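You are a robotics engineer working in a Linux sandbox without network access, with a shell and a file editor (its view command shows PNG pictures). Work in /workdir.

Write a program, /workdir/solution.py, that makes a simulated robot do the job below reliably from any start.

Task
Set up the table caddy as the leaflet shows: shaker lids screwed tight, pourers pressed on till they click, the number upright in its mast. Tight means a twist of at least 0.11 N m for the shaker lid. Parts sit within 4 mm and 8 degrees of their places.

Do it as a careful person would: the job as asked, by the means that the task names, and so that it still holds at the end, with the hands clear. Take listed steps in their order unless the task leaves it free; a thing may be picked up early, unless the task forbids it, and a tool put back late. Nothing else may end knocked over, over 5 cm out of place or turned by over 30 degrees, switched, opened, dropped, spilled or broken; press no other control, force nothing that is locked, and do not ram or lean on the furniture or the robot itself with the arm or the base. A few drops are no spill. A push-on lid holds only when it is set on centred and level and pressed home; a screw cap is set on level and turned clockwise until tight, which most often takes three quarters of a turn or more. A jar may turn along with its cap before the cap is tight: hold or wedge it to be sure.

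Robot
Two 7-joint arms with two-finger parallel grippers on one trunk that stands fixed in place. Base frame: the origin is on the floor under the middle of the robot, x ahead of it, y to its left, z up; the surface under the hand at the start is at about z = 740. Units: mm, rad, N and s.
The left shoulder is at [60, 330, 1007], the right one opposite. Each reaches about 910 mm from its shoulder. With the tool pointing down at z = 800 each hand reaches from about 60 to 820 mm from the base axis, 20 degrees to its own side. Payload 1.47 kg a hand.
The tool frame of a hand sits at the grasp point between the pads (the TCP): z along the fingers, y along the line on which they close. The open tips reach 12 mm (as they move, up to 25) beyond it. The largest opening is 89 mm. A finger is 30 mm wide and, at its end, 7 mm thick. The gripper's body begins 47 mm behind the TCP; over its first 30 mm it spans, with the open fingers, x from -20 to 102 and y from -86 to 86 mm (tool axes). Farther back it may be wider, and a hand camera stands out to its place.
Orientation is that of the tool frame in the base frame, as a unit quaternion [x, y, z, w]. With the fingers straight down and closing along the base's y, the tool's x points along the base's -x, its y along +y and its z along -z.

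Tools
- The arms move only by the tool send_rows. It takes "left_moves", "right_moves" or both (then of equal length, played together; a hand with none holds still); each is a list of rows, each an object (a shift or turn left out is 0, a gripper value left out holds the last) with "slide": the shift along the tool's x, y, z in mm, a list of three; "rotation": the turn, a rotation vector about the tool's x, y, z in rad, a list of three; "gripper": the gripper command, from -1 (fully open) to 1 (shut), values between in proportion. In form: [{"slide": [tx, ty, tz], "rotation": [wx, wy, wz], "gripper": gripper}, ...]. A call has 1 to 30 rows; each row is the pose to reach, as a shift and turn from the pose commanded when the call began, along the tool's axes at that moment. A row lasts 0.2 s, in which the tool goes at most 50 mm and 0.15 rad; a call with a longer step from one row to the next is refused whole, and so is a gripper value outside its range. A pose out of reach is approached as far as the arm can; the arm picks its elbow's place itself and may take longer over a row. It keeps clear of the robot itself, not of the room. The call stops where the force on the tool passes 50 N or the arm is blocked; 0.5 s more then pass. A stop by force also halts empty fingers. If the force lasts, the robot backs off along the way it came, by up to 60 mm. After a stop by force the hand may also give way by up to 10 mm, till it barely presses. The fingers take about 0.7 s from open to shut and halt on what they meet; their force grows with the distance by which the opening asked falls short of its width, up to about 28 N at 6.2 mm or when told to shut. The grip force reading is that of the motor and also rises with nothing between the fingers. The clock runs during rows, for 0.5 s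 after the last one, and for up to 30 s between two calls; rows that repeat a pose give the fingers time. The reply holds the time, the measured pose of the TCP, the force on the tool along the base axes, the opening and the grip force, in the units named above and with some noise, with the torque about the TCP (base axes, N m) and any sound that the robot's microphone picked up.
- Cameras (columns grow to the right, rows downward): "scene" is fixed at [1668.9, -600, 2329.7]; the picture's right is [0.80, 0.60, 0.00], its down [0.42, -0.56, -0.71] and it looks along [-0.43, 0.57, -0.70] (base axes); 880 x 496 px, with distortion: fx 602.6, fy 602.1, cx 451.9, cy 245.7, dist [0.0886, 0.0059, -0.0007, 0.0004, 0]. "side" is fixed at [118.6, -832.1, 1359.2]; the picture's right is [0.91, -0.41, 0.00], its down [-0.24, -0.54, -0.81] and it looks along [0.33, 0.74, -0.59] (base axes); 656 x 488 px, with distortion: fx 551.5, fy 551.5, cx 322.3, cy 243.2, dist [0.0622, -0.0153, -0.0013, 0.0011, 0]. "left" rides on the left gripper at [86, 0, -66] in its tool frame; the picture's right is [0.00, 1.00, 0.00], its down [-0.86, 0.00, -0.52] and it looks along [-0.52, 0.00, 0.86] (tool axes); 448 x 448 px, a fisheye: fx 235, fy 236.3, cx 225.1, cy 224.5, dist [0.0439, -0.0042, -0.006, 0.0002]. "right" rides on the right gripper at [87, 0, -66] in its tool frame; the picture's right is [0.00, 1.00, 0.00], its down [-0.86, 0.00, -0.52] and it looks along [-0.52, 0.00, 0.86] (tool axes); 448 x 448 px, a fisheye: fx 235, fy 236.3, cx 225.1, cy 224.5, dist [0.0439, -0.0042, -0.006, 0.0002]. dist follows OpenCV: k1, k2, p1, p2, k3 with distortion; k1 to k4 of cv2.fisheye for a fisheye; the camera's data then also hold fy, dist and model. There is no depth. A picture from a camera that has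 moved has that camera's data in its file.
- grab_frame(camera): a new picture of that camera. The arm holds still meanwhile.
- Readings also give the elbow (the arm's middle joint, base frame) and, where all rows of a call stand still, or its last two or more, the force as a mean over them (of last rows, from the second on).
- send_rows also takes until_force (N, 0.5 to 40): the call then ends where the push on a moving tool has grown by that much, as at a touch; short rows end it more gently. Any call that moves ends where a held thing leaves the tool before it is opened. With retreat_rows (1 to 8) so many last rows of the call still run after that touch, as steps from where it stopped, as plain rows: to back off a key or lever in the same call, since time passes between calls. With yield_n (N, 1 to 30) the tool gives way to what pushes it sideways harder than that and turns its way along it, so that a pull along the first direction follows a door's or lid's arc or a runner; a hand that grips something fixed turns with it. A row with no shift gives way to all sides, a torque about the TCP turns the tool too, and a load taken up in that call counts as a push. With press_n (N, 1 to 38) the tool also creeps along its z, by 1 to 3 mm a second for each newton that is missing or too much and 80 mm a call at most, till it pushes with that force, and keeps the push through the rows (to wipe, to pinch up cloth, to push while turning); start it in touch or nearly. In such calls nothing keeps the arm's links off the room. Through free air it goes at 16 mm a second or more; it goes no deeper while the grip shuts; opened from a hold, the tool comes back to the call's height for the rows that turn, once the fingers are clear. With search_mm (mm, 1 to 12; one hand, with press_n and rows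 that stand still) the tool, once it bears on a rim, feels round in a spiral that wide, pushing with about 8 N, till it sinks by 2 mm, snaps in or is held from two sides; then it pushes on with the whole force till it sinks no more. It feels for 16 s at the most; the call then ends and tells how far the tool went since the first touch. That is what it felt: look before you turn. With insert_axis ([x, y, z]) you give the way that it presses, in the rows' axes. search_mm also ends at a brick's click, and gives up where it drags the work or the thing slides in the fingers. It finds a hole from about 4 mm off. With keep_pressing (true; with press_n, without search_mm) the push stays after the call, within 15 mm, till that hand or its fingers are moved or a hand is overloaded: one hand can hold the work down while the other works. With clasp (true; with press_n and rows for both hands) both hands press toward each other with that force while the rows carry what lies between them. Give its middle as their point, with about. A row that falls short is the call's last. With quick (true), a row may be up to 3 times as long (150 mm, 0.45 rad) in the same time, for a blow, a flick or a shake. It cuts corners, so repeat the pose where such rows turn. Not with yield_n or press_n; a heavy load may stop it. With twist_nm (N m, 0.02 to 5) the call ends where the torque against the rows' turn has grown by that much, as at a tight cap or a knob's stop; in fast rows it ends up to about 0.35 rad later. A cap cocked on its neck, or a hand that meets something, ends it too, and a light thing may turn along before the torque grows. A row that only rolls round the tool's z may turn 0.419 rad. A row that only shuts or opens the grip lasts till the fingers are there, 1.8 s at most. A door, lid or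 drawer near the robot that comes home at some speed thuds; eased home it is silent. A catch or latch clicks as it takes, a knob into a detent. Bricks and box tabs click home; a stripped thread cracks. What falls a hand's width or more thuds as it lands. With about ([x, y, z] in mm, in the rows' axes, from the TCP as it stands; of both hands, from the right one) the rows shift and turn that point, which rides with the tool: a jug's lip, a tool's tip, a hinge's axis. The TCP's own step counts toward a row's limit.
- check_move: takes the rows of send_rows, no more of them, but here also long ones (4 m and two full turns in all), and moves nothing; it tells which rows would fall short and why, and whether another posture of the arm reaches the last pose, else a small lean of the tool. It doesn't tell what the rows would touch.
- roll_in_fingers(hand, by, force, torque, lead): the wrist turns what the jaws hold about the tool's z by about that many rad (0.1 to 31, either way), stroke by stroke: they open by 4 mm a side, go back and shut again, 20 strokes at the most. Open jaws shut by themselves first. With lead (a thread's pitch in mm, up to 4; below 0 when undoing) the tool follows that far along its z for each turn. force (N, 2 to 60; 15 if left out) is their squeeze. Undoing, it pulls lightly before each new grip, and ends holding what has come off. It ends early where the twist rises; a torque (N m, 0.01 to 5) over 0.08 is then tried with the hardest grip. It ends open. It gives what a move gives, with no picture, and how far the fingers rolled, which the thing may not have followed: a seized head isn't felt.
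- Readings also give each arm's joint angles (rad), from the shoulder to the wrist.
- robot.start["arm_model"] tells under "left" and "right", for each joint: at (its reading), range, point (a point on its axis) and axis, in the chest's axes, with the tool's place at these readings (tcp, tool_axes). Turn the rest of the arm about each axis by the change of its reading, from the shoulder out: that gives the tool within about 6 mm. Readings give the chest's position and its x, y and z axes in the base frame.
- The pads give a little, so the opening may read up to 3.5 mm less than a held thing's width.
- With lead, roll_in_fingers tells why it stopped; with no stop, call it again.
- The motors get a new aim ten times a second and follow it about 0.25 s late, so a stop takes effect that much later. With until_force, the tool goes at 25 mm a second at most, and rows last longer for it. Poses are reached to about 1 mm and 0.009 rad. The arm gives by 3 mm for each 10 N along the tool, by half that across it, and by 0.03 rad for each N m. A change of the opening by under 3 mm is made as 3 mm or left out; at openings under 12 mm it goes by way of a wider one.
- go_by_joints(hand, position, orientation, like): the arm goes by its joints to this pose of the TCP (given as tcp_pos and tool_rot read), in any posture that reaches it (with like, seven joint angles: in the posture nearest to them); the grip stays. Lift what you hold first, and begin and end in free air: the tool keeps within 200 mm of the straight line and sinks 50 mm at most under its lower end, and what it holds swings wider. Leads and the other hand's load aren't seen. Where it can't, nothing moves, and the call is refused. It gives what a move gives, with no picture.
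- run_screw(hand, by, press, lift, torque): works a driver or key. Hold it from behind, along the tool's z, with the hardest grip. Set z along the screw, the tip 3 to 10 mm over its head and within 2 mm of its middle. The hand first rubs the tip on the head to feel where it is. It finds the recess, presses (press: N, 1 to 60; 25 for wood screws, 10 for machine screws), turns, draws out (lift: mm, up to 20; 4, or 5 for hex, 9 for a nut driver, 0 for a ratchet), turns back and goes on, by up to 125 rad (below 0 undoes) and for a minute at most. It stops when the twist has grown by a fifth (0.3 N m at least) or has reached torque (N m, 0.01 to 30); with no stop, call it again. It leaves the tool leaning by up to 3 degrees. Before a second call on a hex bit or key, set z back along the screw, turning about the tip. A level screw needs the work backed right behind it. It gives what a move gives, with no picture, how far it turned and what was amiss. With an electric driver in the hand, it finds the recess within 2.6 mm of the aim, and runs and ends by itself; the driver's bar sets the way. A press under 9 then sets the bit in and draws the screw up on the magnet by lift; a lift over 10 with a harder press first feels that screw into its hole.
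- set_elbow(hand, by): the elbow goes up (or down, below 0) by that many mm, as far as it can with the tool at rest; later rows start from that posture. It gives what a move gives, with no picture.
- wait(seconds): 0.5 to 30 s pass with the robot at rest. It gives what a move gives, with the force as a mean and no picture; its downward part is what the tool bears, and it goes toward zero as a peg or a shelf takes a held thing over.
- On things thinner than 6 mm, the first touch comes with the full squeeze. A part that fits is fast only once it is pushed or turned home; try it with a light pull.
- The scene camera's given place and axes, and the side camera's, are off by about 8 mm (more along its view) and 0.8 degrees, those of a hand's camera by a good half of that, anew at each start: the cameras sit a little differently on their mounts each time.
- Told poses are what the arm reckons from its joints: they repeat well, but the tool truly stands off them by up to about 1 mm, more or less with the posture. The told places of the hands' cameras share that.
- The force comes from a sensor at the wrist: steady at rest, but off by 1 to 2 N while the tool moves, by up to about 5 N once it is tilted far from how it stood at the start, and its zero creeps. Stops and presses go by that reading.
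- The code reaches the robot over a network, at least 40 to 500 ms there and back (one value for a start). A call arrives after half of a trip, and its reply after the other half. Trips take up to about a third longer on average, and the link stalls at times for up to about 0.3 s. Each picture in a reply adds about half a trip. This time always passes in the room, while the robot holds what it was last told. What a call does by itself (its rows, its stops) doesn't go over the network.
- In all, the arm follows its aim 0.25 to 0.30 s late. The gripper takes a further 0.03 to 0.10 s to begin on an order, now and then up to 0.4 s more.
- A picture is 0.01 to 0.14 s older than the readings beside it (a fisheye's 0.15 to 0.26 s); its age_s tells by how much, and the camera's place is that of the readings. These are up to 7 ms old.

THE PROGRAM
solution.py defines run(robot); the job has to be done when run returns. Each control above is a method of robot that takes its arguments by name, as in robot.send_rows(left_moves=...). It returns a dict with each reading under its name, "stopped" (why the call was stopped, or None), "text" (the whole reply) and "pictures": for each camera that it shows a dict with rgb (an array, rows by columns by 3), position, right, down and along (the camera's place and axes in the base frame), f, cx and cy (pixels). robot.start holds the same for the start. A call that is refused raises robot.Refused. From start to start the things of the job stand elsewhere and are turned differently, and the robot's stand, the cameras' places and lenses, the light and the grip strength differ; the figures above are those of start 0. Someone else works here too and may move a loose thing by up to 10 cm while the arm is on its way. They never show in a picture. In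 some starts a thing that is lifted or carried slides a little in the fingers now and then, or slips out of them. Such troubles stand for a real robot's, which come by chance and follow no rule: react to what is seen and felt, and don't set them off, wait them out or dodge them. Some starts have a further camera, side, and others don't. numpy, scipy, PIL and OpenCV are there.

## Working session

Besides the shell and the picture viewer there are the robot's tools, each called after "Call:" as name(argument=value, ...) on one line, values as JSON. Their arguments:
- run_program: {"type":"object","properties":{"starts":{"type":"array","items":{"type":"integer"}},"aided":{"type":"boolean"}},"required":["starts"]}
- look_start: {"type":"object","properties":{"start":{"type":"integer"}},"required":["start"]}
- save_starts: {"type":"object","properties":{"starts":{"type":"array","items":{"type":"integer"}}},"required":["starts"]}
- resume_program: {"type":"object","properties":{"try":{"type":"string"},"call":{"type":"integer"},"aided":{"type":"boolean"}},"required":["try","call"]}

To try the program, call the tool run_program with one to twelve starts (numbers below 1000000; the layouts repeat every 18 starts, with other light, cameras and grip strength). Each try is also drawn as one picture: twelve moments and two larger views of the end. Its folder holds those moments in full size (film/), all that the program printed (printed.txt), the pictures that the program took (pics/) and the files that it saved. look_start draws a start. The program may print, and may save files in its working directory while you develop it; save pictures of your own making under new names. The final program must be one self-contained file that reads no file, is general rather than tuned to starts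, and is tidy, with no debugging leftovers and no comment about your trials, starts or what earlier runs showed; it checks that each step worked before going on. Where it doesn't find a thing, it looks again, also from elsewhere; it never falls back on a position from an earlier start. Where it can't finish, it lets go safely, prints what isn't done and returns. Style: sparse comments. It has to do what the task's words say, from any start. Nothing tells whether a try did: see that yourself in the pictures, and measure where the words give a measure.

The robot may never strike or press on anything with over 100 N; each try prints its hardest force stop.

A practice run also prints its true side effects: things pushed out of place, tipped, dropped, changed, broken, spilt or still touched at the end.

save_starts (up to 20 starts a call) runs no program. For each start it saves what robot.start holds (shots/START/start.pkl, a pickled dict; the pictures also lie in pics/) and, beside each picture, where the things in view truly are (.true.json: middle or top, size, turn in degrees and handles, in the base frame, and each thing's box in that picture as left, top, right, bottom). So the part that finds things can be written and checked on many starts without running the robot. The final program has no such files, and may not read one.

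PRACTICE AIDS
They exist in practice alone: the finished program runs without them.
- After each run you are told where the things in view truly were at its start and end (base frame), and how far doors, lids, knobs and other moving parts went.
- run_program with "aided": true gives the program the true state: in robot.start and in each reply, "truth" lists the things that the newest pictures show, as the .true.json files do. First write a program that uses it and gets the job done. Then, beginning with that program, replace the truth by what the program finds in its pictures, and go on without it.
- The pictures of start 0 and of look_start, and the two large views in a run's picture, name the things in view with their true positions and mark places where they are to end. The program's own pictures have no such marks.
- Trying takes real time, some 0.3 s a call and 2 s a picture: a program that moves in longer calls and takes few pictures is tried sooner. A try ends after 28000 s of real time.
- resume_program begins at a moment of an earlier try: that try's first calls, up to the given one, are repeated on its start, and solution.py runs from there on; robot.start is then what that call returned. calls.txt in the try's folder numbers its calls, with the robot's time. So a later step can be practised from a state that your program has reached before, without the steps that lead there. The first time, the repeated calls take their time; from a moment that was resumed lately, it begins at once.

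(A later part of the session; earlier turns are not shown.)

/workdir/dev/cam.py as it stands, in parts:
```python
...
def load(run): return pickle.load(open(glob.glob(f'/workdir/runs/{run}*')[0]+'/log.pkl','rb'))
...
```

```bash
cd /workdir && cat src/30_models.py
```

```text
# ---------------------------------------------------------------- shapes, each as the edges seen from an eye

CADDY_TOP = TABLE + 32
WELLS = {'cheese': (-68, -35), 'chili': (0, -35), 'herbs': (68, -35), 'oil': (-68, 37), 'vinegar': (68, 37)}
SHAKERS, CRUETS = ('cheese', 'chili', 'herbs'), ('oil', 'vinegar')
JARS, FLAT = ('shaker', 'cruet'), ('mast', 'card')
SOCKET = (0, 37)
# Where a part can sit: on what, and where its foot then is.
SEATS = {**{jar: {'caddy': (*well, 8)} for jar, well in WELLS.items()},
         'lid': dict.fromkeys(SHAKERS, (0, 0, 62)), 'pourer': dict.fromkeys(CRUETS, (0, 0, 94)),
         'mast': {'holder': (-45, 0, 5), 'caddy': (*SOCKET, 8)}, 'card': {'holder': (40, 0, 5), 'mast': (0, 0, 128)}}
CADDY_RIM = np.vstack([oblong(210, 140, 32, step=5), oblong(21, 13, 32, SOCKET)]
                      + [ring(25 if jar in SHAKERS else 22, 32, well, 4) for jar, well in WELLS.items()])
LID_HOLES = [(0, 0)] + [tuple(10.5 * heading(k * PI / 4)[:2]) for k in range(8)]


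def facing(edges, eye, side=1):
    return edges[side * np.einsum('ni,ni->n', np.cross(edges[:, 1], UP), eye - edges[:, 0]) > 0]


def silhouette(corners, eye, step=2.0):
    """Outline of the convex body with these corners."""
    rays = corners - eye
    along = rays.mean(0) / np.linalg.norm(rays.mean(0))
    across = np.linalg.svd(along[None])[2][1:]
    order = cv2.convexHull((rays @ across.T / (rays @ along)[:, None]).astype(np.float32), returnPoints=False)[:, 0]
    return np.vstack([line(a, b, step) for a, b in zip(corners[order], corners[np.roll(order, -1)])])


def round_body(*profile):
    return np.vstack([ring(radius, z)[:, 0] for radius, z in profile])


def block(length, width, low, high):
    return np.array([(a * length / 2, b * width / 2, z) for a in (-1, 1) for b in (-1, 1) for z in (low, high)])


def flanks(profile, eye):
    edges = silhouette(round_body(*profile), eye)
    return edges[np.abs(edges[:, 1, 2]) > 0.3]


LID_BODY = round_body((23.5, 0), (23.5, 13), (22, 16), (15, 18))
LABELS = {'shaker': (24.15, 22, 50), 'cruet': (21.15, 33.6, 67.6)}
FILLINGS = {'shaker': round_body((21.5, 4), (21.2, 52), (18.2, 63), (18, 66.5)),
            'cruet': round_body((18.5, 3.5), (18.7, 71.5), (12, 82.5))}


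def caddy_shape(eye):
    return np.vstack([CADDY_RIM, facing(oblong(210, 140, step=10), eye)])


def label_shape(eye, kind):
    radius, low, high = LABELS[kind]
    borders = [facing(ring(radius, z, step=2), eye) for z in (low, high)]
    return np.vstack(borders + [flanks([(radius, low), (radius, high)], eye)])


def shaker_shape(eye):
    return np.vstack([ring(18.35, 66.5, step=1.5), label_shape(eye, 'shaker')])


def cruet_shape(eye):
    shoulder = [facing(ring(21, 71), eye, -1)] if eye[2] > 83 + 2 * np.hypot(*eye[:2]) else []
    return np.vstack([ring(12.5, 83, step=1.5), label_shape(eye, 'cruet')] + shoulder)


def lying_jar_shape(eye, kind):
    _, low, high = LABELS[kind]
    filling = silhouette(FILLINGS[kind], eye)
    return np.vstack([filling[(filling[:, 0, 2] < low - 1) | (filling[:, 0, 2] > high + 1)], label_shape(eye, kind)])


def lid_shape(eye):
    return np.vstack([ring(2.3, 18.3, hole) for hole in LID_HOLES] + [silhouette(LID_BODY, eye, 3)])


def cup_shape(eye):
    """A lid that is not upright."""
    rim = [ring(22.5, step=3)] if eye[2] < 0 else []
    return np.vstack(rim + [silhouette(LID_BODY, eye, 3)])


def pourer_shape(eye):
    return np.vstack([silhouette(round_body((14.8, 0), (14.8, 15.6), (9.3, 19.7)), eye), flanks([(3.2, 24), (2.1, 42)], eye)])


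def end_edges(eye, x, width, heights):
    """The short edges across a flat thing's near end, densely, as they alone tell where it is along its length."""
    x = np.copysign(x, eye[0])
    return [line((x, -width / 2, z), (x, width / 2, z), width / 9) for z in heights if abs(eye[0]) > abs(x) + 2 * abs(eye[1])]


def mast_shape(eye):
    post = np.vstack([silhouette(block(20, 12, 0, 123), eye, 3), *end_edges(eye, 10, 10, [0])])
    rays = eye - post[:, 0]
    by_head = post[:, 0] + rays * (141 - post[:, 0, 2:]) / np.maximum(rays[:, 2:], 1)
    slot = [oblong(62, 4, 141, step=2)] if eye[2] > 141 + 2 * abs(eye[1]) else []
    return np.vstack([silhouette(block(68, 12, 123, 141), eye), *end_edges(eye, 34, 10, (123, 141)), *slot,
                      post[(post[:, 0, 2] < 121) & (np.abs(by_head[:, :2]) > (34, 6)).any(1)]])


def card_shape(eye):
    return np.vstack([silhouette(block(60, 3, 0, 62), eye), *end_edges(eye, 30, 2, (0, 62))])


def holder_shape(eye):
    return np.vstack([oblong(160, 50, 22, step=4), facing(oblong(160, 50, step=8), eye)])


def standing(z, yaw=0.0):
    return lambda v: (np.array([v[0], v[1], z]), spin(v[2] if len(v) > 2 else yaw))


def resting(kind, pitch=0):
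    """A part on the counter: the place of its grip point and its yaw."""
    def pose(values):
        yaw = values[2] if len(values) > 2 else 0.0
        frame = spin(yaw + PI / 2) @ Rotation.from_rotvec([pitch * DEG, 0, 0]).as_matrix() if pitch else spin(yaw)
        foot = values[:2] - GRIP_HEIGHT[kind] * frame[:2, 2]
        return np.r_[foot, TABLE + RESTS[kind][pitch]], frame
    return pose


def leaflet_shape(eye):
    return oblong(420, 300.7, step=8)[..., [0, 2, 1]] + [(0, 0, 150.3), (0, 0, 0)]


def leaning(values):
    """The leaflet's face: the middle of its lower edge and the way it runs."""
    return np.array([*values[:2], TABLE]), spin(values[2]) @ Rotation.from_rotvec([-28.2 * DEG, 0, 0]).as_matrix()


SHAPES = {'caddy': caddy_shape, 'shaker': shaker_shape, 'cruet': cruet_shape, 'lid': lid_shape, 'pourer': pourer_shape,
          'mast': mast_shape, 'card': card_shape, 'holder': holder_shape, 'leaflet': leaflet_shape}
# Upright prisms in a thing's own axes: half length, half width, corner radius, bottom, top.
SOLIDS = {'caddy': [(105, 70, 0, 0, 32)], 'shaker': [(24, 24, 24, 0, 57), (21, 21, 21, 57, 74)],
          'cruet': [(21, 21, 21, 0, 85), (13, 13, 13, 85, 107)], 'lid': [(23.5, 23.5, 23.5, 0, 18)],
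          'pourer': [(15, 15, 15, 0, 19), (3, 3, 3, 19, 42)], 'mast': [(10, 6, 0, 0, 123), (34, 6, 0, 123, 141)],
          'card': [(30, 1.5, 0, 0, 62)], 'holder': [(80, 25, 0, 0, 22)], 'leaflet': [(210, 40, 0, -50, 301)],
          'shelf': [(300, 900, 0, 85, 135), (220, 900, 0, 135, 700)], 'cabinet': [(225, 350, 0, -50, 190)],
          'hand': [(90, 90, 90, -20, 300)]}
WIDTHS = {'shaker': 48, 'cruet': 41.5, 'lid': 46.7, 'pourer': 29.8, 'mast': 12, 'card': 3}
GRIP_HEIGHT = {'shaker': 51, 'cruet': 70, 'lid': 7, 'pourer': 8, 'mast': 130, 'card': 48}
# How a part can rest: the angle of its axis from the upright in degrees, and the height of its foot then.
RESTS = {'shaker': {0: 0, 90: 24}, 'cruet': {0: 0, 90: 21}, 'lid': {0: 0, 90: 23.5, 180: 18.3},
         'pourer': {0: 0, 90: 15, 116: 20.2}, 'mast': {0: 0, 90: 6}, 'card': {0: 0, 90: 1.5}}


def shape_of(kind, pitch):
    if pitch and kind in JARS:
        return lambda eye: lying_jar_shape(eye, kind)
    return cup_shape if pitch and kind == 'lid' else SHAPES[kind]


@dataclass(eq=False)
class Thing:
    name: str
    kind: str
    position: np.ndarray
    frame: np.ndarray
    base: object = None
    closed: bool = False

    @property
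    def pitch(self):
        """The angle of the rest that is nearest to how it is now."""
        return max(RESTS.get(self.kind, [0]), key=lambda pitch: -abs(np.cos(pitch * DEG) - self.frame[2, 2]))

    @property
    def lying(self):
        return 0 < self.pitch < 180

    @property
    def yaw(self):
        way = self.frame[:, 2 if self.lying else 0]
        return np.arctan2(way[1], way[0])

    @property
    def width(self):
        """Between the jaws; a flat thing that lies is gripped by its ends."""
        return 2 * SOLIDS[self.kind][-1][0] if self.kind in FLAT and self.lying else WIDTHS[self.kind]

    @property
    def jaws(self):
        return min(self.width + (24 if self.kind in FLAT else 19), OPEN)

    def point(self, x=0.0, y=0.0, z=0.0):
        return self.position + self.frame @ [x, y, z]

    def distance(self, points):
        local = (points - self.point(y=40 if self.kind == 'leaflet' else 0)) @ self.frame
        x, y, z = np.abs(local[..., 0]), np.abs(local[..., 1]), local[..., 2]
        distances = [beyond(beyond(x - length + radius, y - width + radius) - radius, np.maximum(low - z, z - high))
                     for length, width, radius, low, high in SOLIDS[self.kind]]
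        return np.min(distances, 0)


def beyond(a, b):
    return np.sqrt(np.maximum(a, 0) ** 2 + np.maximum(b, 0) ** 2) + np.minimum(np.maximum(a, b), 0)
```

```bash
cd /workdir && cat n.sh; grep -n "TROUBLE\|== screw\|== tighten" runs/038_start122/notes.txt | head -20; grep -n "TROUBLE" runs/038_start119/notes.txt runs/038_start12[01]/notes.txt runs/038_start112/notes.txt| cut -c1-150
```

```text
#!/bin/bash
# n.sh RUN [from [to]] : brief notes; with from: all lines of these calls
for d in /workdir/runs/$1*; do echo "--- $d"
if [ -z "$2" ]; then grep -E "TROUBLE|DROP|Error|REFUSED|end real|== (restage|follow_caddy|grip_again|put_back|lay_down|inspect)" $d/notes.txt | sed 's/TROUBLE //; s/Trouble //' | cut -c1-110 | tr '\n' ';'; echo
elif [ "$2" = s ]; then grep -E "==|TAKE|TROUBLE|DROP|calibrate|Error|no way|REFUSED|end real|stock" $d/notes.txt | grep -vE "== (bring|confirm|clear)" | awk -v a=${3:-0} -v b=${4:-99999} '{n=substr($1,2)+0; if(n>=a&&n<=b)print}' | cut -c1-260
else awk -v a=$2 -v b=${3:-99999} '{n=substr($1,2)+0; if(n>=a&&n<=b)print}' $d/notes.txt | sed 's/the force on the tool changed by as much as was asked.*/FORCE/; s/  */ /g' | cut -c1-200; fi; done
202:[160 244s] TROUBLE Trouble the left hand was stopped: out of reach
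300:[252 388s] TROUBLE Trouble the left hand was stopped: out of reach
454:[383 589s] == screw_lid cheese
493:[410 632s] == tighten left 
runs/038_start119/notes.txt:506:[372 626s] TROUBLE Trouble the lid slipped out of the hand
runs/038_start119/notes.txt:746:[585 982s] TROUBLE Trouble the lid does not get tight
runs/038_start119/notes.txt:788:[624 988s] TROUBLE Trouble the right hand has no way there
runs/038_start119/notes.txt:829:[662 993s] TROUBLE Trouble the right hand has no way there
runs/038_start119/notes.txt:870:[700 998s] TROUBLE Trouble the right hand has no way there
runs/038_start119/notes.txt:911:[738 1004s] TROUBLE Trouble the right hand has no way there
runs/038_start119/notes.txt:952:[776 1010s] TROUBLE Trouble the right hand has no way there
runs/038_start119/notes.txt:993:[814 1017s] TROUBLE Trouble the right hand has no way there
runs/038_start119/notes.txt:1033:[851 1021s] TROUBLE Trouble the right hand has no way there
runs/038_start120/notes.txt:72:[69 99s] TROUBLE Trouble not found: card
runs/038_start120/notes.txt:139:[136 221s] TROUBLE Trouble not found: card
runs/038_start120/notes.txt:782:[587 1108s] TROUBLE Trouble the left hand was stopped: out of reach
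runs/038_start120/notes.txt:848:[657 1205s] TROUBLE Trouble not found: card
runs/038_start121/notes.txt:1141:[770 1379s] TROUBLE Trouble the right hand has no way there
runs/038_start121/notes.txt:1215:[855 1501s] TROUBLE Lost the card is not where it was
runs/038_start121/notes.txt:1279:[930 1611s] TROUBLE Trouble the right hand has no way there
runs/038_start121/notes.txt:1345:[1008 1730s] TROUBLE Trouble the right hand has no way there
runs/038_start121/notes.txt:1418:[1092 1849s] TROUBLE Lost the card is not where it was
runs/038_start121/notes.txt:1483:[1168 1961s] TROUBLE Trouble the right hand has no way there
runs/038_start121/notes.txt:1550:[1247 2079s] TROUBLE Trouble the right hand has no way there
runs/038_start121/notes.txt:1623:[1331 2195s] TROUBLE Lost the card is not where it was
runs/038_start112/notes.txt:422:[303 612s] TROUBLE Trouble the lid slipped out of the hand
runs/038_start112/notes.txt:647:[477 938s] TROUBLE Trouble the right hand was stopped: stopped in row 5 (right hand): the held thing left the tool; th
```

```bash
cd /workdir && ./n.sh 038_start122 145 164 | grep -v " fit \| look"; ./n.sh 038_start122 242 254 | grep -v " fit \| look"; ./n.sh 038_start120 578 589 | grep -v " fit \| look"; ./n.sh 038_start119 470 590 | grep -v " fit \| look" | cut -c1-150
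```

```text
--- /workdir/runs/038_start122
[146 230s] > l 3 [694.5 260.8 838.9] -100.2 23.9 F [-0.3, -0.1, 0.0] Tz 0.02 w 67.2 j67 [1.258, -1.4] el 1098 
[147 232s] > l 11 {'until_force': 8} [694.6 260.6 795.5] -100.2 23.9 F [-0.1, -0.3, 0.4] Tz 0.01 w 67.2 j67 [1.194, -1.407] el 1079 
[149 234s] > l 1 {'g': 1} [694.6 260.7 795.8] -100.3 24.0 F [-0.4, -0.4, 0.4] Tz 0.01 w 47.9 j67 [1.194, -1.407] el 1079 
[150 236s] > l 5 [695.1 260.8 823.8] -100.3 24.4 F [-0.2, -0.2, -1.5] Tz 0.01 w 47.9 j67 [1.248, -1.403] el 1089 
[150 236s] == bring left 
[151 236s] check: left hand would fall short: row 10, 11 (row 10: joint 1 at its end (1 is at the shoulder); short by 19.0 mm and 0.0 rad; another posture of the arm reaches the last pose)
[152 236s] check: left hand would fall short: row 10, 11 (row 10: joint 1 at its end (1 is at the shoulder); short by 29.0 mm and 0.0 rad; another posture of the arm reaches the last pose)
[153 236s] check: left hand would fall short: row 8, 9, 10, 11 (row 8: joint 1 at its end (1 is at the shoulder); short by 8.0 mm and 0.0 rad; another posture of the arm reaches the last pose)
[154 236s] check: left hand would fall short: row 10, 11 (row 10: joint 1 at its end (1 is at the shoulder); short by 17.0 mm and 0.0 rad; another posture of the arm reaches the last pose)
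[155 236s] check: left hand would fall short: row 7, 8, 9, 10, 11 (row 7: joint 1 at its end (1 is at the shoulder); short by 13.0 mm and 0.0 rad; another posture of the arm reaches the last pose)
[156 236s] check: left hand would fall short: row 10, 11 (row 10: joint 1 at its end (1 is at the shoulder); short by 35.0 mm and 0.122 rad; another posture of the arm reaches the last pose)
[158 238s] > l 6 [696.1 260.3 933.2] -100.3 24.4 F [-0.1, -0.1, -1.4] Tz 0.01 w 47.9 j67 [1.438, -1.398] el 1130 
[159 243s] > l 22 [612.7 -97.5 910.9] -100.3 24.3 F [-0.2, -0.3, -1.2] Tz 0.01 w 47.9 j67 [1.141, -0.878] el 1123 
[160 244s] > l 3 [ 622.1 -102.5 911.4] -100.0 24.0 F [-0.2, -0.2, -1.5] Tz 0.01 w 47.9 j67 [1.34, -0.771] el 1072 {'left hand out of reach, approached as far as the arm can': 'row 1 (row 1: joint 1 at
[160 244s] TROUBLE Trouble the left hand was stopped: out of reach
[160 244s] == clear
[161 245s] > l 6 [ 622. -101.5 924.7] -100.0 24.4 F [-0.1, -0.5, -1.5] Tz 0.01 w 47.9 j67 [1.347, -0.771] el 1078 {'left hand out of reach, approached as far as the arm can': 'row 2 (row 2: joint 1 at
[161 245s] == put_back left
[162 246s] > l 0 {'by': 69.43} [ 621.9 -101.5 924.2] -100.0 24.4 F [-0.2, -0.4, -1.6] Tz 0.01 w 47.9 j67 [1.347, -0.771] el 1078 {'left hand out of reach, approached as far as the arm can': 'row 1'}
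[164 250s] > l 16 [693.8 260.9 915.8] -100.1 24.0 F [-0.1, -0.3, -1.5] Tz 0.01 w 47.9 j67 [1.55, -1.257] el 1078 
--- /workdir/runs/038_start122
[242 370s] > l 19 [693.9 259.9 897. ] 59.9 -7.9 F [0.0, -0.2, -0.3] Tz 0.0 w 66.8 j67 [1.323, 1.356] el 1175 
[243 374s] > l 12 {'until_force': 12} [693.7 259.9 850. ] 59.9 -7.9 F [0.2, -0.2, -0.1] Tz 0.0 w 66.8 j67 [1.218, 1.36] el 1164 
[245 375s] > l 3 [694. 259.2 837.5] 59.9 -7.9 F [0.0, -0.6, -0.5] Tz 0.0 w 66.8 j67 [1.194, 1.365] el 1160 
[246 378s] > l 11 {'until_force': 8} [694.3 259.2 795.2] 59.9 -7.9 F [0.0, -0.1, 0.0] Tz 0.0 w 66.8 j67 [1.119, 1.377] el 1143 
[248 379s] > l 1 {'g': 1} [694.3 259.4 795.4] 59.9 -7.9 F [0.3, -0.5, 0.0] Tz 0.0 w 47.6 j67 [1.121, 1.377] el 1143 
[249 381s] > l 5 [693.9 259.1 823. ] 59.9 -7.9 F [-0.1, -0.3, -1.9] Tz 0.0 w 47.6 j67 [1.173, 1.375] el 1153 
[249 381s] == bring left 
[251 383s] > l 5 [694. 259.1 908.6] 59.8 -7.9 F [0.1, -0.2, -1.8] Tz 0.0 w 47.6 j67 [1.349, 1.353] el 1177 
[252 388s] > l 22 [579.9 -78.9 898.2] 78.5 -8.0 F [0.1, -0.3, -1.7] Tz 0.0 w 47.6 j67 [1.532, 2.51] el 1088 {'left hand out of reach, approached as far as the arm can': 'row 19 (row 19: joint 1 at its
[252 388s] TROUBLE Trouble the left hand was stopped: out of reach
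[252 388s] == clear
[253 388s] > l 6 [580.1 -78.9 902.6] 78.4 -8.1 F [0.1, -0.3, -2.0] Tz 0.0 w 47.6 j67 [1.538, 2.506] el 1090 {'left hand out of reach, approached as far as the arm can': 'row 1 (row 1: joint 1 at its e
[253 388s] == put_back left
[254 389s] > l 0 {'by': 81.72} [580.1 -78.9 902.5] 78.3 -8.1 F [-0.1, -0.2, -1.6] Tz 0.0 w 47.6 j67 [1.538, 2.506] el 1090 {'left hand out of reach, approached as far as the arm can': 'row 1'}
--- /workdir/runs/038_start120
[578 1092s] TAKE pourer left cost 6.4 yaw 217 lean 48 set 80
[579 1094s] > l 1 {'g': -0.1} [ 310.4 450. 1049.5] 50.1 0.3 F [-1.9, -0.1, 0.7] Tz 0.01 w 48.8 j67 [1.508, 0.798] el 1244 
[581 1097s] > l 8 [ 330.5 307. 1005.8] 7.3 11.1 F [-2.2, -0.1, 0.9] Tz -0.01 w 48.8 j67 [1.241, 0.534] el 1218 
[582 1099s] > l 8 [350.5 164.3 954.6] -35.8 21.6 F [-1.7, -0.1, 0.7] Tz 0.05 w 48.8 j67 [0.733, 0.166] el 1245 
[583 1101s] > l 7 [367.8 46.3 911.9] -71.5 30.0 F [-1.7, -0.6, 0.4] Tz 0.14 w 48.8 j67 [0.3, -0.508] el 1282 
[584 1104s] > l 7 [384.8 -73.7 868.6] -107.6 39.0 F [-1.7, -0.4, 0.2] Tz 0.15 w 48.8 j67 [0.41, -1.154] el 1216 
[585 1105s] > l 7 [ 400.4 -188.3 840.8] -142.0 47.6 F [-1.5, -0.4, 0.2] Tz 0.07 w 48.8 j67 [1.133, -1.401] el 1044 {'left hand out of reach, approached as far as the arm can': 'row 5 (row 5: joint 1 a
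[586 1106s] > l 0 {'by': 102.04} [ 400.4 -188.1 841.3] -142.0 47.6 F [-1.6, -0.4, 0.3] Tz 0.09 w 48.8 j67 [1.131, -1.403] el 1045 {'left hand out of reach, approached as far as the arm can': 'row 1'}
[587 1108s] > l 7 {'until_force': 12} [ 401.6 -189.7 826.5] -142.8 47.7 F [-1.8, -0.3, 0.7] Tz 0.09 w 48.8 j67 [1.265, -1.3] el 987 {'left hand out of reach, approached as far as the arm can': 'row 4 
[587 1108s] TROUBLE Trouble the left hand was stopped: out of reach
[587 1108s] == clear
[588 1110s] > l 6 [ 400.6 -189.8 871.7] -142.8 47.7 F [-1.9, -0.1, 0.3] Tz 0.12 w 48.8 j67 [1.306, -1.26] el 1008 
[589 1111s] > l 0 {'by': 146.32} [ 400.8 -189.8 871.5] -142.8 47.7 F [-1.6, -0.2, 0.1] Tz 0.1 w 48.8 j67 [1.23, -1.33] el 1035 {'left hand out of reach, approached as far as the arm can': 'row 1'}
--- /workdir/runs/038_start119
[470 776s] > r 5 {'until_force': 12} [ 540.5 -363.3 814.1] 89.9 24.1 F [-0.6, -0.6, 0.0] Tz -0.03 w 66.0 j67 [0.946, -2.269] el 1264 
[472 778s] > r 3 [ 540.2 -363.7 801.8] 89.9 24.1 F [-0.6, 0.1, 0.2] Tz -0.03 w 66.0 j67 [0.925, -2.292] el 1260 
[473 780s] > r 9 {'until_force': 8} [ 540.5 -364.3 768.9] 89.9 24.1 F [-0.7, -0.1, -0.2] Tz -0.03 w 66.0 j67 [0.881, -2.36] el 1247 
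[475 782s] > r 1 {'g': 1} [ 540.5 -364.3 769.1] 89.9 24.1 F [-0.5, -0.2, -0.3] Tz -0.03 w 46.4 j67 [0.881, -2.36] el 1247 
[476 784s] > r 5 [ 540.2 -364.8 797.9] 89.9 24.1 F [-0.6, -0.1, -0.3] Tz -0.03 w 46.4 j67 [0.925, -2.307] el 1258 
[476 784s] == bring right 
[478 785s] > r 3 [ 540.2 -364.5 810.1] 89.9 24.1 F [-0.4, -0.4, 0.1] Tz -0.02 w 46.4 j67 [0.944, -2.283] el 1262 
[479 789s] > r 16 [724.4 -46.4 899.2] 89.9 24.1 F [-0.7, -0.4, -0.1] Tz -0.04 w 46.4 j67 [1.22, -1.487] el 1144 
[480 791s] > r 6 {'until_force': 12} [724.1 -46.5 881.1] 89.9 24.0 F [-0.3, -0.3, -0.3] Tz -0.02 w 46.4 j67 [1.182, -1.504] el 1141 
[481 791s] HELD 194 lid v 57 0.69 0.69 0.70 0.69 0.65 0.29 0.29 d [-0.4 0.1 1.9] 
[482 793s] > r 6 [725.4 -6.8 859.4] 89.9 24.1 F [-0.5, -0.5, 0.0] Tz -0.02 w 46.4 j67 [1.166, -1.442] el 1114 
[483 797s] > r 17 {'until_force': 4} [725.5 -6.8 844.7] 89.9 24.1 F [-0.3, 0.5, 0.1] Tz 0.0 w 46.4 j67 [1.136, -1.454] el 1110 FORCE
[483 797s] == tighten right 
[484 798s] > r 3 {'g': 1} [725.6 -6.8 844.7] 89.9 24.1 F [-1.7, 0.3, 2.5] Tz -0.01 w 46.4 j67 [1.138, -1.454] el 1110 
[485 802s] > r 20 {'twist_nm': 0.1} [722.7 -3. 843.3] -30.0 24.3 F [-0.4, 0.5, 3.4] Tz 0.04 w 46.4 j67 [0.991, 0.888] el 1095 
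[486 804s] > r 1 {'g': -0.34} [722.8 -3.2 843.2] -30.1 24.2 F [-0.7, -0.4, -0.5] Tz 0.03 w 59.7 j67 [0.995, 0.888] el 1095 
[487 809s] > r 22 [723. -7.5 842.8] 102.8 24.1 F [-0.1, 0.1, 0.2] Tz 0.0 w 59.7 j67 [1.363, -1.524] el 1049 {'right hand out of reach, approached as f
[488 810s] > r 6 [725.2 -7.4 842.9] 82.6 24.0 F [-0.4, -0.2, 0.0] Tz -0.02 w 59.7 j67 [0.963, -1.197] el 1126 
[489 812s] > r 3 {'g': 1} [725.2 -7.3 842.9] 82.6 24.1 F [-1.4, -0.9, 2.7] Tz -0.02 w 46.4 j67 [0.96, -1.197] el 1127 
[490 816s] > r 18 {'twist_nm': 0.1} [722.6 -1.7 841.9] -30.2 24.3 F [-1.8, 0.4, 3.1] Tz 0.0 w 46.4 j67 [0.949, 1.044] el 1114 
[490 816s] twist 0.020
[491 817s] > r 1 {'g': -0.34} [722.5 -1.8 841.9] -30.5 24.3 F [-0.3, 0.0, -0.1] Tz 0.0 w 59.7 j67 [0.948, 1.045] el 1115 
[492 822s] > r 19 [725.1 -7.4 842.1] 82.4 24.0 F [-0.3, -0.4, -0.2] Tz -0.02 w 59.7 j67 [0.944, -1.176] el 1127 
[493 823s] > r 3 {'g': 1} [724.9 -7.3 842.1] 82.4 24.0 F [-1.7, -0.7, 2.4] Tz -0.02 w 46.4 j67 [0.942, -1.176] el 1127 
[494 827s] > r 18 {'twist_nm': 0.1} [722.5 -1.8 841.1] -30.2 23.9 F [-3.3, -0.1, 3.7] Tz 0.04 w 46.4 j67 [0.949, 1.04] el 1114 
[494 827s] twist 0.063
[495 829s] > r 1 {'g': -0.34} [722.4 -2. 841.1] -30.3 23.9 F [-0.3, -0.5, -0.3] Tz 0.04 w 59.7 j67 [0.948, 1.04] el 1115 
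[496 833s] > r 19 [725. -7. 840.6] 82.6 24.2 F [-0.5, 0.1, 0.0] Tz -0.04 w 59.7 j67 [0.946, -1.18] el 1126 
[497 835s] > r 3 {'g': 1} [725. -7.1 840.7] 82.6 24.2 F [-1.4, -0.6, 2.8] Tz -0.02 w 46.4 j67 [0.944, -1.18] el 1126 
[498 839s] > r 18 {'twist_nm': 0.1} [722.6 -1.3 839.7] -30.4 24.1 F [-3.1, 0.3, 4.3] Tz 0.04 w 46.4 j67 [0.949, 1.042] el 1113 
[498 839s] twist 0.082
[499 840s] > r 1 {'g': -0.34} [722.6 -1.4 839.8] -30.4 24.1 F [-0.5, -0.4, -0.1] Tz 0.02 w 59.2 j67 [0.951, 1.044] el 1113 
[500 845s] > r 19 [724.7 -6.8 839.5] 82.7 24.1 F [-0.4, -0.2, -0.2] Tz 0.0 w 59.2 j67 [0.941, -1.178] el 1126 
[501 846s] > r 3 {'g': 1} [724.6 -6.9 839.6] 82.7 24.1 F [-0.7, -0.2, 1.8] Tz 0.01 w 46.1 j67 [0.941, -1.178] el 1126 
[501 846s] == draw_tight right 
[502 848s] > r 3 [729.8 -6.6 840.8] 82.6 23.4 F [-1.8, -0.7, 2.5] Tz -0.02 w 46.1 j67 [1.121, -1.145] el 1093 
[503 849s] > r 3 [733.2 -7.2 841.4] 82.8 23.4 F [-2.6, 0.1, 4.4] Tz 0.01 w 46.1 j67 [1.358, -1.114] el 1030 
[504 850s] > r 3 [733.2 -7.2 841.4] 82.8 23.4 F [-2.6, 0.2, 4.4] Tz 0.01 w 46.1 j67 [1.36, -1.114] el 1030 {'right hand out of reach, approached as fa
[505 850s] > r 3 [733.4 -7.4 841.4] 82.4 23.4 F [-1.0, 0.9, 3.8] Tz 0.01 w 46.1 j67 [1.358, -1.107] el 1030 {'right hand out of reach, approached as f
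[506 851s] > r 8 [733.3 -7.6 841.4] 82.5 23.4 F [-0.2, 1.0, 4.1] Tz 0.0 w 46.1 j67 [1.361, -1.107] el 1029 {'right hand out of reach, approached as fa
[507 853s] > r 1 {'g': -0.34} [733.3 -7.6 841.2] 82.5 23.4 F [-0.5, -0.1, -0.8] Tz 0.01 w 59.7 j67 [1.36, -1.107] el 1030 
[508 854s] > r 4 [723.7 -7.8 835.6] 83.0 23.8 F [-0.7, 0.2, -0.4] Tz -0.04 w 59.2 j67 [0.948, -1.189] el 1124 
[509 856s] > r 3 {'g': 1} [724. -7.9 835.7] 83.0 23.9 F [-0.7, -0.1, 2.3] Tz -0.02 w 46.4 j67 [0.951, -1.189] el 1124 
[510 862s] > r 18 {'twist_nm': 0.1} [720.9 -1.5 835.3] -29.8 24.2 F [-1.3, 2.6, 2.9] Tz 0.06 w 46.4 j67 [0.922, 1.049] el 1117 
[510 862s] twist 0.094
[511 863s] > r 1 {'g': -0.34} [720.9 -1.7 835.2] -29.9 24.1 F [-0.7, 0.1, -0.3] Tz 0.02 w 59.7 j67 [0.918, 1.049] el 1117 
[512 868s] > r 19 [723.4 -8. 834.9] 82.7 23.8 F [-0.6, -0.1, -0.6] Tz -0.02 w 59.7 j67 [0.93, -1.168] el 1125 
[513 869s] > r 3 {'g': 1} [723.5 -8. 835.1] 82.7 23.8 F [-0.9, -0.3, 1.5] Tz -0.03 w 46.4 j67 [0.932, -1.168] el 1125 
[513 869s] == draw_tight right 
[514 870s] > r 3 [728.7 -7.5 835.9] 82.6 23.2 F [-1.4, -0.5, 3.4] Tz -0.04 w 46.4 j67 [1.094, -1.14] el 1096 
[515 872s] > r 3 [732.5 -7.3 836.9] 82.7 22.8 F [-1.0, 0.5, 3.3] Tz -0.04 w 46.4 j67 [1.342, -1.105] el 1033 
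[516 872s] > r 3 [732.5 -7.4 836.9] 82.8 22.9 F [-0.1, 1.1, 3.7] Tz -0.05 w 46.4 j67 [1.34, -1.107] el 1034 {'right hand out of reach, approached as f
[517 873s] > r 3 [732.5 -7.4 836.9] 82.8 22.9 F [-0.1, 1.1, 3.7] Tz -0.06 w 46.4 j67 [1.34, -1.107] el 1034 {'right hand out of reach, approached as f
[518 874s] > r 8 [732.5 -7.4 836.9] 82.8 22.9 F [0.0, 1.1, 3.6] Tz -0.04 w 46.4 j67 [1.34, -1.107] el 1034 {'right hand out of reach, approached as fa
[519 875s] > r 1 {'g': -0.34} [732.4 -7.3 836.7] 82.8 22.9 F [-0.9, -0.1, -0.1] Tz -0.01 w 59.7 j67 [1.34, -1.107] el 1034 
[520 877s] > r 4 [723.4 -8.4 835.6] 82.5 23.7 F [-0.6, 0.1, 0.0] Tz -0.02 w 59.7 j67 [0.944, -1.162] el 1124 
[521 879s] > r 3 {'g': 1} [723.5 -8.3 835.6] 82.5 23.8 F [-2.5, -0.7, 3.9] Tz -0.03 w 46.4 j67 [0.942, -1.162] el 1124 
[522 883s] > r 18 {'twist_nm': 0.1} [720.6 -1.4 835.8] -29.9 24.0 F [-0.4, 2.1, 4.6] Tz 0.05 w 46.4 j67 [0.92, 1.063] el 1119 
[522 883s] twist 0.065
[523 884s] > r 1 {'g': -0.34} [720.5 -1.5 835.6] -30.0 24.0 F [-0.2, 0.2, 0.0] Tz 0.0 w 59.7 j67 [0.918, 1.066] el 1119 
[524 889s] > r 19 [723.1 -9.1 834.7] 82.8 23.8 F [-0.5, -0.4, -0.4] Tz 0.0 w 59.7 j67 [0.939, -1.154] el 1123 
[525 890s] > r 3 {'g': 1} [723.5 -8.8 834.9] 82.8 23.6 F [-1.6, -2.5, 3.8] Tz 0.04 w 46.4 j67 [0.949, -1.152] el 1121 
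[526 894s] > r 18 {'twist_nm': 0.1} [720.8 -1.8 835. ] -29.7 24.0 F [-1.7, 1.8, 3.1] Tz 0.09 w 46.4 j67 [0.915, 1.073] el 1120 
[527 896s] > r 1 {'g': -0.34} [720.6 -4.5 831.7] -30.3 23.8 F [-0.5, -0.4, -0.1] Tz 0.03 w 59.7 j67 [0.927, 1.079] el 1118 
[528 900s] > r 19 [722.8 -8.8 834.1] 82.7 23.9 F [-0.4, -0.5, -0.3] Tz -0.02 w 59.7 j67 [0.935, -1.157] el 1124 
[529 902s] > r 3 {'g': 1} [723.5 -8.7 834.3] 82.8 23.9 F [-1.0, -0.8, 1.8] Tz -0.01 w 46.4 j67 [0.942, -1.157] el 1122 
[529 902s] == draw_tight right 
[530 903s] > r 3 [728.8 -7.9 835.4] 82.8 23.2 F [-0.6, 0.1, 1.8] Tz -0.01 w 46.4 j67 [1.114, -1.129] el 1091 
[531 904s] > r 3 [732.3 -8.3 836.1] 82.7 23.1 F [-1.7, 0.7, 4.5] Tz -0.01 w 46.4 j67 [1.379, -1.103] el 1021 
[532 905s] > r 3 [732.3 -8.3 836.1] 82.7 23.1 F [-1.5, 0.6, 4.6] Tz -0.01 w 46.4 j67 [1.379, -1.103] el 1021 {'right hand out of reach, approached as 
[533 906s] > r 3 [732.3 -8.3 836.1] 82.8 23.1 F [-1.6, 0.8, 4.5] Tz -0.01 w 46.4 j67 [1.379, -1.103] el 1021 {'right hand out of reach, approached as 
[534 906s] > r 8 [732.3 -8.3 836.1] 82.8 23.1 F [-1.2, 0.7, 4.6] Tz -0.01 w 46.4 j67 [1.375, -1.103] el 1022 {'right hand out of reach, approached as 
[535 908s] > r 1 {'g': -0.34} [732.2 -8.3 835.9] 82.8 23.1 F [-0.8, -0.2, -0.3] Tz -0.01 w 59.7 j67 [1.375, -1.103] el 1022 
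[536 909s] > r 4 [723. -8.1 833.6] 82.7 23.9 F [-0.3, -0.3, -0.2] Tz 0.0 w 59.7 j67 [0.93, -1.152] el 1123 
[537 911s] > r 3 {'g': 1} [723.5 -8. 834. ] 82.7 24.0 F [-1.2, -0.9, 3.7] Tz 0.02 w 46.4 j67 [0.937, -1.152] el 1122 
[538 915s] > r 18 {'twist_nm': 0.1} [720.8 -1.9 834.1] -30.1 24.1 F [-0.9, 1.4, 3.2] Tz 0.08 w 46.4 j67 [0.92, 1.08] el 1119 
[539 916s] > r 1 {'g': -0.34} [720.8 -3.4 831.2] -30.1 24.0 F [-0.7, 0.1, -0.2] Tz 0.02 w 59.7 j67 [0.929, 1.079] el 1116 
[540 920s] > r 19 [723. -7.8 834. ] 82.8 23.8 F [-0.8, -0.2, -0.4] Tz -0.04 w 59.7 j67 [0.935, -1.141] el 1122 
[541 922s] > r 3 {'g': 1} [723.2 -7.9 834.2] 82.7 23.8 F [-0.8, -0.2, 1.5] Tz -0.05 w 46.4 j67 [0.939, -1.141] el 1122 
[541 922s] == draw_tight right 
[542 923s] > r 3 [728.8 -7.6 835.2] 82.8 23.2 F [-1.0, -0.6, 2.2] Tz -0.02 w 46.4 j67 [1.112, -1.119] el 1091 
[543 924s] > r 3 [732. -7.5 835.9] 82.7 23.1 F [-1.5, 0.9, 4.3] Tz -0.01 w 46.4 j67 [1.382, -1.096] el 1019 
[544 925s] > r 3 [731.9 -7.6 835.9] 82.9 23.1 F [-0.6, 1.8, 3.9] Tz -0.01 w 46.4 j67 [1.382, -1.098] el 1019 {'right hand out of reach, approached as 
[545 926s] > r 3 [732. -7.9 835.9] 82.4 23.2 F [-0.4, 1.7, 4.1] Tz -0.01 w 46.4 j67 [1.396, -1.091] el 1013 {'right hand out of reach, approached as f
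[546 927s] > r 8 [732. -8. 835.9] 82.4 23.2 F [-0.4, 1.8, 4.1] Tz -0.01 w 46.4 j67 [1.396, -1.091] el 1013 {'right hand out of reach, approached as fa
[547 928s] > r 1 {'g': -0.34} [731.9 -7.9 835.7] 82.3 23.2 F [-0.9, -0.3, -0.5] Tz -0.02 w 59.7 j67 [1.398, -1.091] el 1013 
[548 930s] > r 4 [728.3 -8.2 835. ] 82.5 23.1 F [-0.8, -0.3, 0.1] Tz -0.02 w 59.7 j67 [1.501, -1.098] el 960 {'right hand out of reach, approached as 
[549 931s] > r 3 {'g': 1} [727.4 -7.5 835.5] 82.5 23.3 F [-5.1, -0.1, 2.4] Tz -0.03 w 46.4 j67 [1.504, -1.1] el 959 {'right hand out of reach, approac
[550 932s] > r 18 {'twist_nm': 0.1} [727.6 -7.2 835.6] 82.5 23.1 F [-6.4, -1.1, 2.8] Tz -0.02 w 46.4 j67 [1.501, -1.098] el 961 {'right hand out of re
[551 933s] > r 1 {'g': -0.34} [727.5 -7.4 835.5] 82.6 23.2 F [-0.6, -0.2, -0.4] Tz -0.02 w 59.7 j67 [1.503, -1.098] el 960 
[552 934s] > r 4 [727.5 -7.4 835.6] 82.6 23.2 F [-0.5, -0.1, -0.5] Tz -0.01 w 59.7 j67 [1.503, -1.098] el 960 {'right hand out of reach, approached as
[553 935s] > r 3 {'g': 1} [727. -6.7 835.7] 82.6 22.9 F [-3.8, -1.3, 0.0] Tz -0.02 w 46.4 j67 [1.504, -1.098] el 959 {'right hand out of reach, approa
[553 935s] == draw_tight right 
[554 936s] > r 3 [729.1 -7.2 835.9] 82.6 23.4 F [-5.6, -1.3, -0.1] Tz -0.04 w 46.4 j67 [1.491, -1.101] el 966 
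[555 938s] > r 3 [735.3 -7.4 836.5] 82.6 23.3 F [0.4, -0.2, 2.0] Tz -0.03 w 46.4 j67 [1.333, -1.101] el 1031 
[556 939s] > r 3 [735.2 -7.3 836.4] 82.6 23.3 F [0.4, -0.3, 2.3] Tz -0.03 w 46.4 j67 [1.333, -1.101] el 1031 {'right hand out of reach, approached as 
[557 940s] > r 3 [735.2 -7.4 836.4] 82.6 23.3 F [1.2, 0.1, 2.5] Tz -0.04 w 46.4 j67 [1.333, -1.103] el 1032 {'right hand out of reach, approached as f
[558 940s] > r 3 [735.2 -7.4 836.4] 82.8 23.4 F [1.1, 0.2, 2.5] Tz -0.04 w 46.4 j67 [1.333, -1.103] el 1032 {'right hand out of reach, approached as f
[559 941s] > r 8 [735.1 -7.3 836.4] 82.8 23.4 F [1.0, 0.1, 2.5] Tz -0.04 w 46.4 j67 [1.333, -1.103] el 1032 {'right hand out of reach, approached as f
[560 942s] > r 1 {'g': -0.34} [733.3 -8.1 834.4] 82.7 23.2 F [-0.4, -0.1, -0.4] Tz -0.01 w 59.7 j67 [1.34, -1.101] el 1031 
[561 944s] > r 4 [722.1 -8. 836.2] 82.9 24.2 F [-0.1, -0.5, -0.1] Tz -0.04 w 59.7 j67 [0.944, -1.131] el 1121 
[562 945s] > r 3 {'g': 1} [723.9 -8. 838.3] 82.6 23.8 F [0.9, -0.6, 4.6] Tz -0.02 w 46.8 j67 [0.948, -1.122] el 1121 
[563 948s] > r 18 {'twist_nm': 0.1} [722.2 -6.5 837.6] 59.7 24.3 F [0.2, 0.1, 0.9] Tz -0.02 w 46.8 j67 [0.668, -0.726] el 1157 the torque grew by the 
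[564 949s] > r 1 {'g': -0.34} [722.1 -6.4 837.5] 59.7 24.3 F [-0.6, -0.3, -0.1] Tz -0.02 w 60.0 j67 [0.668, -0.726] el 1157 
[565 951s] > r 7 [724.9 -8. 837.6] 82.9 24.3 F [-0.6, -0.1, -0.1] Tz -0.01 w 60.0 j67 [0.935, -1.131] el 1121 
[566 952s] > r 3 {'g': 1} [725.9 -7.4 838.8] 82.8 24.0 F [0.9, -0.6, 2.4] Tz 0.02 w 46.4 j67 [0.939, -1.126] el 1121 
[566 952s] == draw_tight right 
[567 953s] > r 3 [730.2 -7.6 838.1] 82.8 23.4 F [0.8, -0.6, 1.4] Tz 0.01 w 46.4 j67 [1.091, -1.108] el 1094 
[568 955s] > r 3 [734.7 -7.7 839.2] 82.6 23.5 F [0.6, 0.3, 3.0] Tz 0.03 w 46.4 j67 [1.375, -1.101] el 1020 
[569 956s] > r 3 [734.7 -7.7 839.2] 82.5 23.3 F [0.2, 0.1, 3.3] Tz -0.01 w 46.4 j67 [1.377, -1.1] el 1019 {'right hand out of reach, approached as far
[570 956s] > r 3 [734.7 -7.8 839.2] 82.4 23.3 F [0.2, 0.1, 3.3] Tz -0.01 w 46.4 j67 [1.377, -1.1] el 1019 {'right hand out of reach, approached as far
[571 957s] > r 8 [734.7 -7.8 839.2] 82.4 23.3 F [0.1, 0.1, 3.2] Tz -0.02 w 46.4 j67 [1.377, -1.1] el 1020 {'right hand out of reach, approached as far
[572 958s] > r 1 {'g': -0.34} [734.7 -7.7 839.1] 82.5 23.4 F [-0.4, -0.5, -0.2] Tz -0.01 w 59.7 j67 [1.377, -1.098] el 1020 
[573 960s] > r 4 [723.3 -7.1 834.3] 82.7 23.9 F [-0.4, 0.2, -0.6] Tz -0.02 w 59.7 j67 [0.941, -1.161] el 1123 
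[574 962s] > r 3 {'g': 1} [725.3 -7.6 836.3] 83.0 24.0 F [1.7, -0.5, 5.0] Tz -0.01 w 46.8 j67 [0.946, -1.168] el 1122 
[575 967s] > r 18 {'twist_nm': 0.1} [721.4 -1.9 835.7] -6.4 24.2 F [-0.2, 0.6, 0.8] Tz 0.0 w 46.4 j67 [0.637, 0.63] el 1155 the torque grew by the amo
[576 968s] > r 1 {'g': -0.34} [721.3 -1.9 835.6] -6.4 24.2 F [-0.8, -0.2, 0.0] Tz 0.02 w 59.7 j67 [0.637, 0.63] el 1155 
[577 972s] > r 15 [724.9 -6.7 836.9] 83.1 23.9 F [-0.4, 0.1, -0.6] Tz -0.02 w 59.7 j67 [0.934, -1.157] el 1123 
[578 974s] > r 3 {'g': 1} [725.5 -7.1 838.2] 83.0 24.0 F [1.8, -0.3, 2.2] Tz -0.03 w 46.8 j67 [0.927, -1.157] el 1124 
[578 974s] == draw_tight right 
[579 975s] > r 3 [730.7 -6.9 837.7] 82.8 23.3 F [1.2, -0.9, 2.0] Tz -0.01 w 46.8 j67 [1.107, -1.131] el 1092 
[580 976s] > r 3 [734.6 -6.5 838.5] 83.0 23.0 F [1.0, -0.1, 3.2] Tz -0.01 w 46.4 j67 [1.36, -1.108] el 1025 
[581 977s] > r 3 [734.5 -7.5 838.4] 82.9 23.1 F [1.1, 0.1, 3.9] Tz -0.02 w 46.4 j67 [1.375, -1.11] el 1020 {'right hand out of reach, approached as fa
[582 978s] > r 3 [734.5 -7.6 838.4] 83.0 23.0 F [1.0, 0.0, 3.7] Tz -0.03 w 46.4 j67 [1.375, -1.108] el 1020 {'right hand out of reach, approached as f
[583 979s] > r 8 [734.5 -7.6 838.4] 83.0 23.0 F [1.0, -0.1, 3.7] Tz -0.02 w 46.4 j67 [1.375, -1.108] el 1020 {'right hand out of reach, approached as 
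[584 980s] > r 1 {'g': -0.34} [734.4 -7.4 838.2] 83.0 22.9 F [-0.4, -0.4, -0.3] Tz -0.01 w 59.7 j67 [1.374, -1.108] el 1021 
[585 982s] > r 4 [727.9 -7.5 836.5] 83.0 23.4 F [-0.6, -0.2, -0.4] Tz -0.02 w 59.7 j67 [1.504, -1.108] el 957 {'right hand out of reach, approached as
[585 982s] TROUBLE Trouble the lid does not get tight
[585 982s] == clear
[586 982s] > r 6 [728.3 -6.8 837.5] 83.0 23.4 F [-0.6, 0.1, -0.5] Tz -0.02 w 59.7 j67 [1.499, -1.108] el 961 {'right hand out of reach, approached as 
[587 985s] > r 0 {'by': 129.42} [728.7 -7. 838. ] 83.0 23.4 F [-0.5, -0.3, -0.5] Tz -0.01 w 59.7 j67 [1.517, -1.094] el 1062 
[588 985s] check: right hand would fall short: row 1, 2, 3, 4, 5, 6, 7, 8, 9, 10, 11 (row 1: joint 4 at its end (1 is at the shoulder); short by 10.0 
[589 985s] check: right hand would fall short: row 1, 2, 3, 4, 5, 6, 7, 8, 9, 10, 11 (row 1: joint 4 at its end (1 is at the shoulder); short by 10.0 
[590 985s] check: right hand would fall short: row 1, 2, 3, 4, 5, 6, 7, 8, 9, 10, 11 (row 1: joint 4 at its end (1 is at the shoulder); short by 10.0 
```

```bash
cd /workdir && python3 - <<'EOF'
import pickle,glob,numpy as np
s=pickle.load(open(sorted(glob.glob('shots/*/start.pkl'))[0],'rb'))
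m=s['arm_model']
for h in('left','right'):
    a=m[h]; print(h,{k:v for k,v in a.items() if k!='joints'} if isinstance(a,dict) else '')
    for j in a['joints']: print('  ',j)
print([ (k,v) for k,v in m.items() if k not in('left','right')])
EOF
cat runs/03[68]*/notes.txt | grep -o "check:.*" | grep -o "(row [0-9]*: [^(;]*" | sed 's/(row [0-9]*: //' | sort | uniq -c; ./n.sh 038_start121 755 772 | grep -v " fit \| look" | cut -c1-190
```

```text
left {'at': [0.66654, 0.21014, 0.06545, 1.69908, -0.01484, 1.2329, -2.40576], 'range': [[-3.05433, 3.05433], [-2.02458, 2.05949], [-3.05433, 3.05433], [-0.05236, 3.15905], [-3.05433, 3.05433], [-1.65806, 3.10669], [-3.05433, 3.05433]], 'point': [[60.0, 330.0, 0.0], [60.0, 330.0, 0.0], [108.0, 292.2, 286.6], [146.2, 257.8, 275.6], [405.6, 24.7, 235.2], [405.6, 24.7, 235.2], [462.0, -26.3, 138.2]], 'axis': [[0.0, 0.0, -1.0], [0.6183, 0.7859, 0.0], [-0.1639, 0.129, -0.978], [0.6672, 0.7448, -0.0136], [-0.6997, 0.6329, 0.3316], [0.6709, 0.7415, 0.0004], [-0.0001, -0.0004, 1.0]], 'slides': [False, False, False, False, False, False, False], 'tcp': [462.0, -26.2, -11.6], 'tool_axes': [[-1.0, -0.0003, -0.0001], [-0.0003, 1.0, 0.0004], [0.0001, 0.0004, -1.0]]}
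    113 joint 1 at its end 
    252 joint 4 at its end 
      2 the arm would meet the other arm
      1 the arm would meet the robot's body
--- /workdir/runs/038_start121
[755 1356s] > r 3 [630.6 108.1 934.9] 90.6 33.0 F [1.1, -1.4, 3.2] Tz 0.04 w 2.9 j67 [0.867, -1.147] el 1186 
[756 1357s] > r 1 {'g': 0.62} [630.6 108.1 933.7] 90.6 33.0 F [1.1, -0.8, 0.8] Tz 0.05 w 16.8 j67 [0.866, -1.147] el 1186 
[757 1359s] > r 6 [630.2 108. 978.7] 90.0 33.5 F [0.7, -0.9, 0.6] Tz 0.03 w 16.8 j67 [0.951, -1.107] el 1195 
[758 1359s] == inspect
[760 1361s] > r 4 [ 630.5 108.1 1013.7] 89.5 33.6 F [1.1, -0.7, 0.7] Tz 0.06 w 16.8 j67 [1.019, -1.07] el 1200 
[761 1364s] > r 9 [ 581.5 112.9 1014.3] 41.3 21.0 F [1.0, -0.7, 0.7] Tz 0.05 w 16.8 j67 [0.897, 0.044] el 1247 
[762 1366s] > r 8 [ 540.5 117.6 1019.4] -0.6 9.9 F [0.8, -1.0, 0.7] Tz 0.02 w 16.8 j67 [1.306, 0.843] el 1227 
[763 1368s] > r 1 {'g': -1.0} [ 540.1 117.5 1019.6] -0.4 9.9 F [1.0, -0.8, 0.7] Tz 0.02 w 88.8 j67 [1.304, 0.843] el 1227 
[765 1370s] > r 8 [ 539.4 26.6 1019.3] 39.6 10.3 F [1.1, -0.5, 0.7] Tz 0.02 w 88.8 j67 [1.094, -0.03] el 1275 
[768 1373s] > r 8 [ 540.2 117.4 1019.5] -0.2 9.9 F [0.8, -0.9, 0.7] Tz 0.02 w 88.8 j67 [1.295, 0.841] el 1228 
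[769 1373s] == back_out
[770 1379s] > r 15 {'until_force': 12} [ 479.7 14.2 1018.2] -0.6 9.9 F [0.8, -1.0, 0.7] Tz 0.02 w 88.8 j67 [1.103, 0.796] el 1292 
[770 1379s] TROUBLE Trouble the right hand has no way there
[770 1379s] == clear
[772 1383s] > r 11 [ 392.8 -216.8 1033.9] -25.7 4.8 F [0.8, -0.8, 0.6] Tz -0.01 w 88.8 j67 [1.25, 0.885] el 1290 Traceback (most recent call last):
  File "<stdin>", line 6, in <module>
KeyError: 'joints'
```

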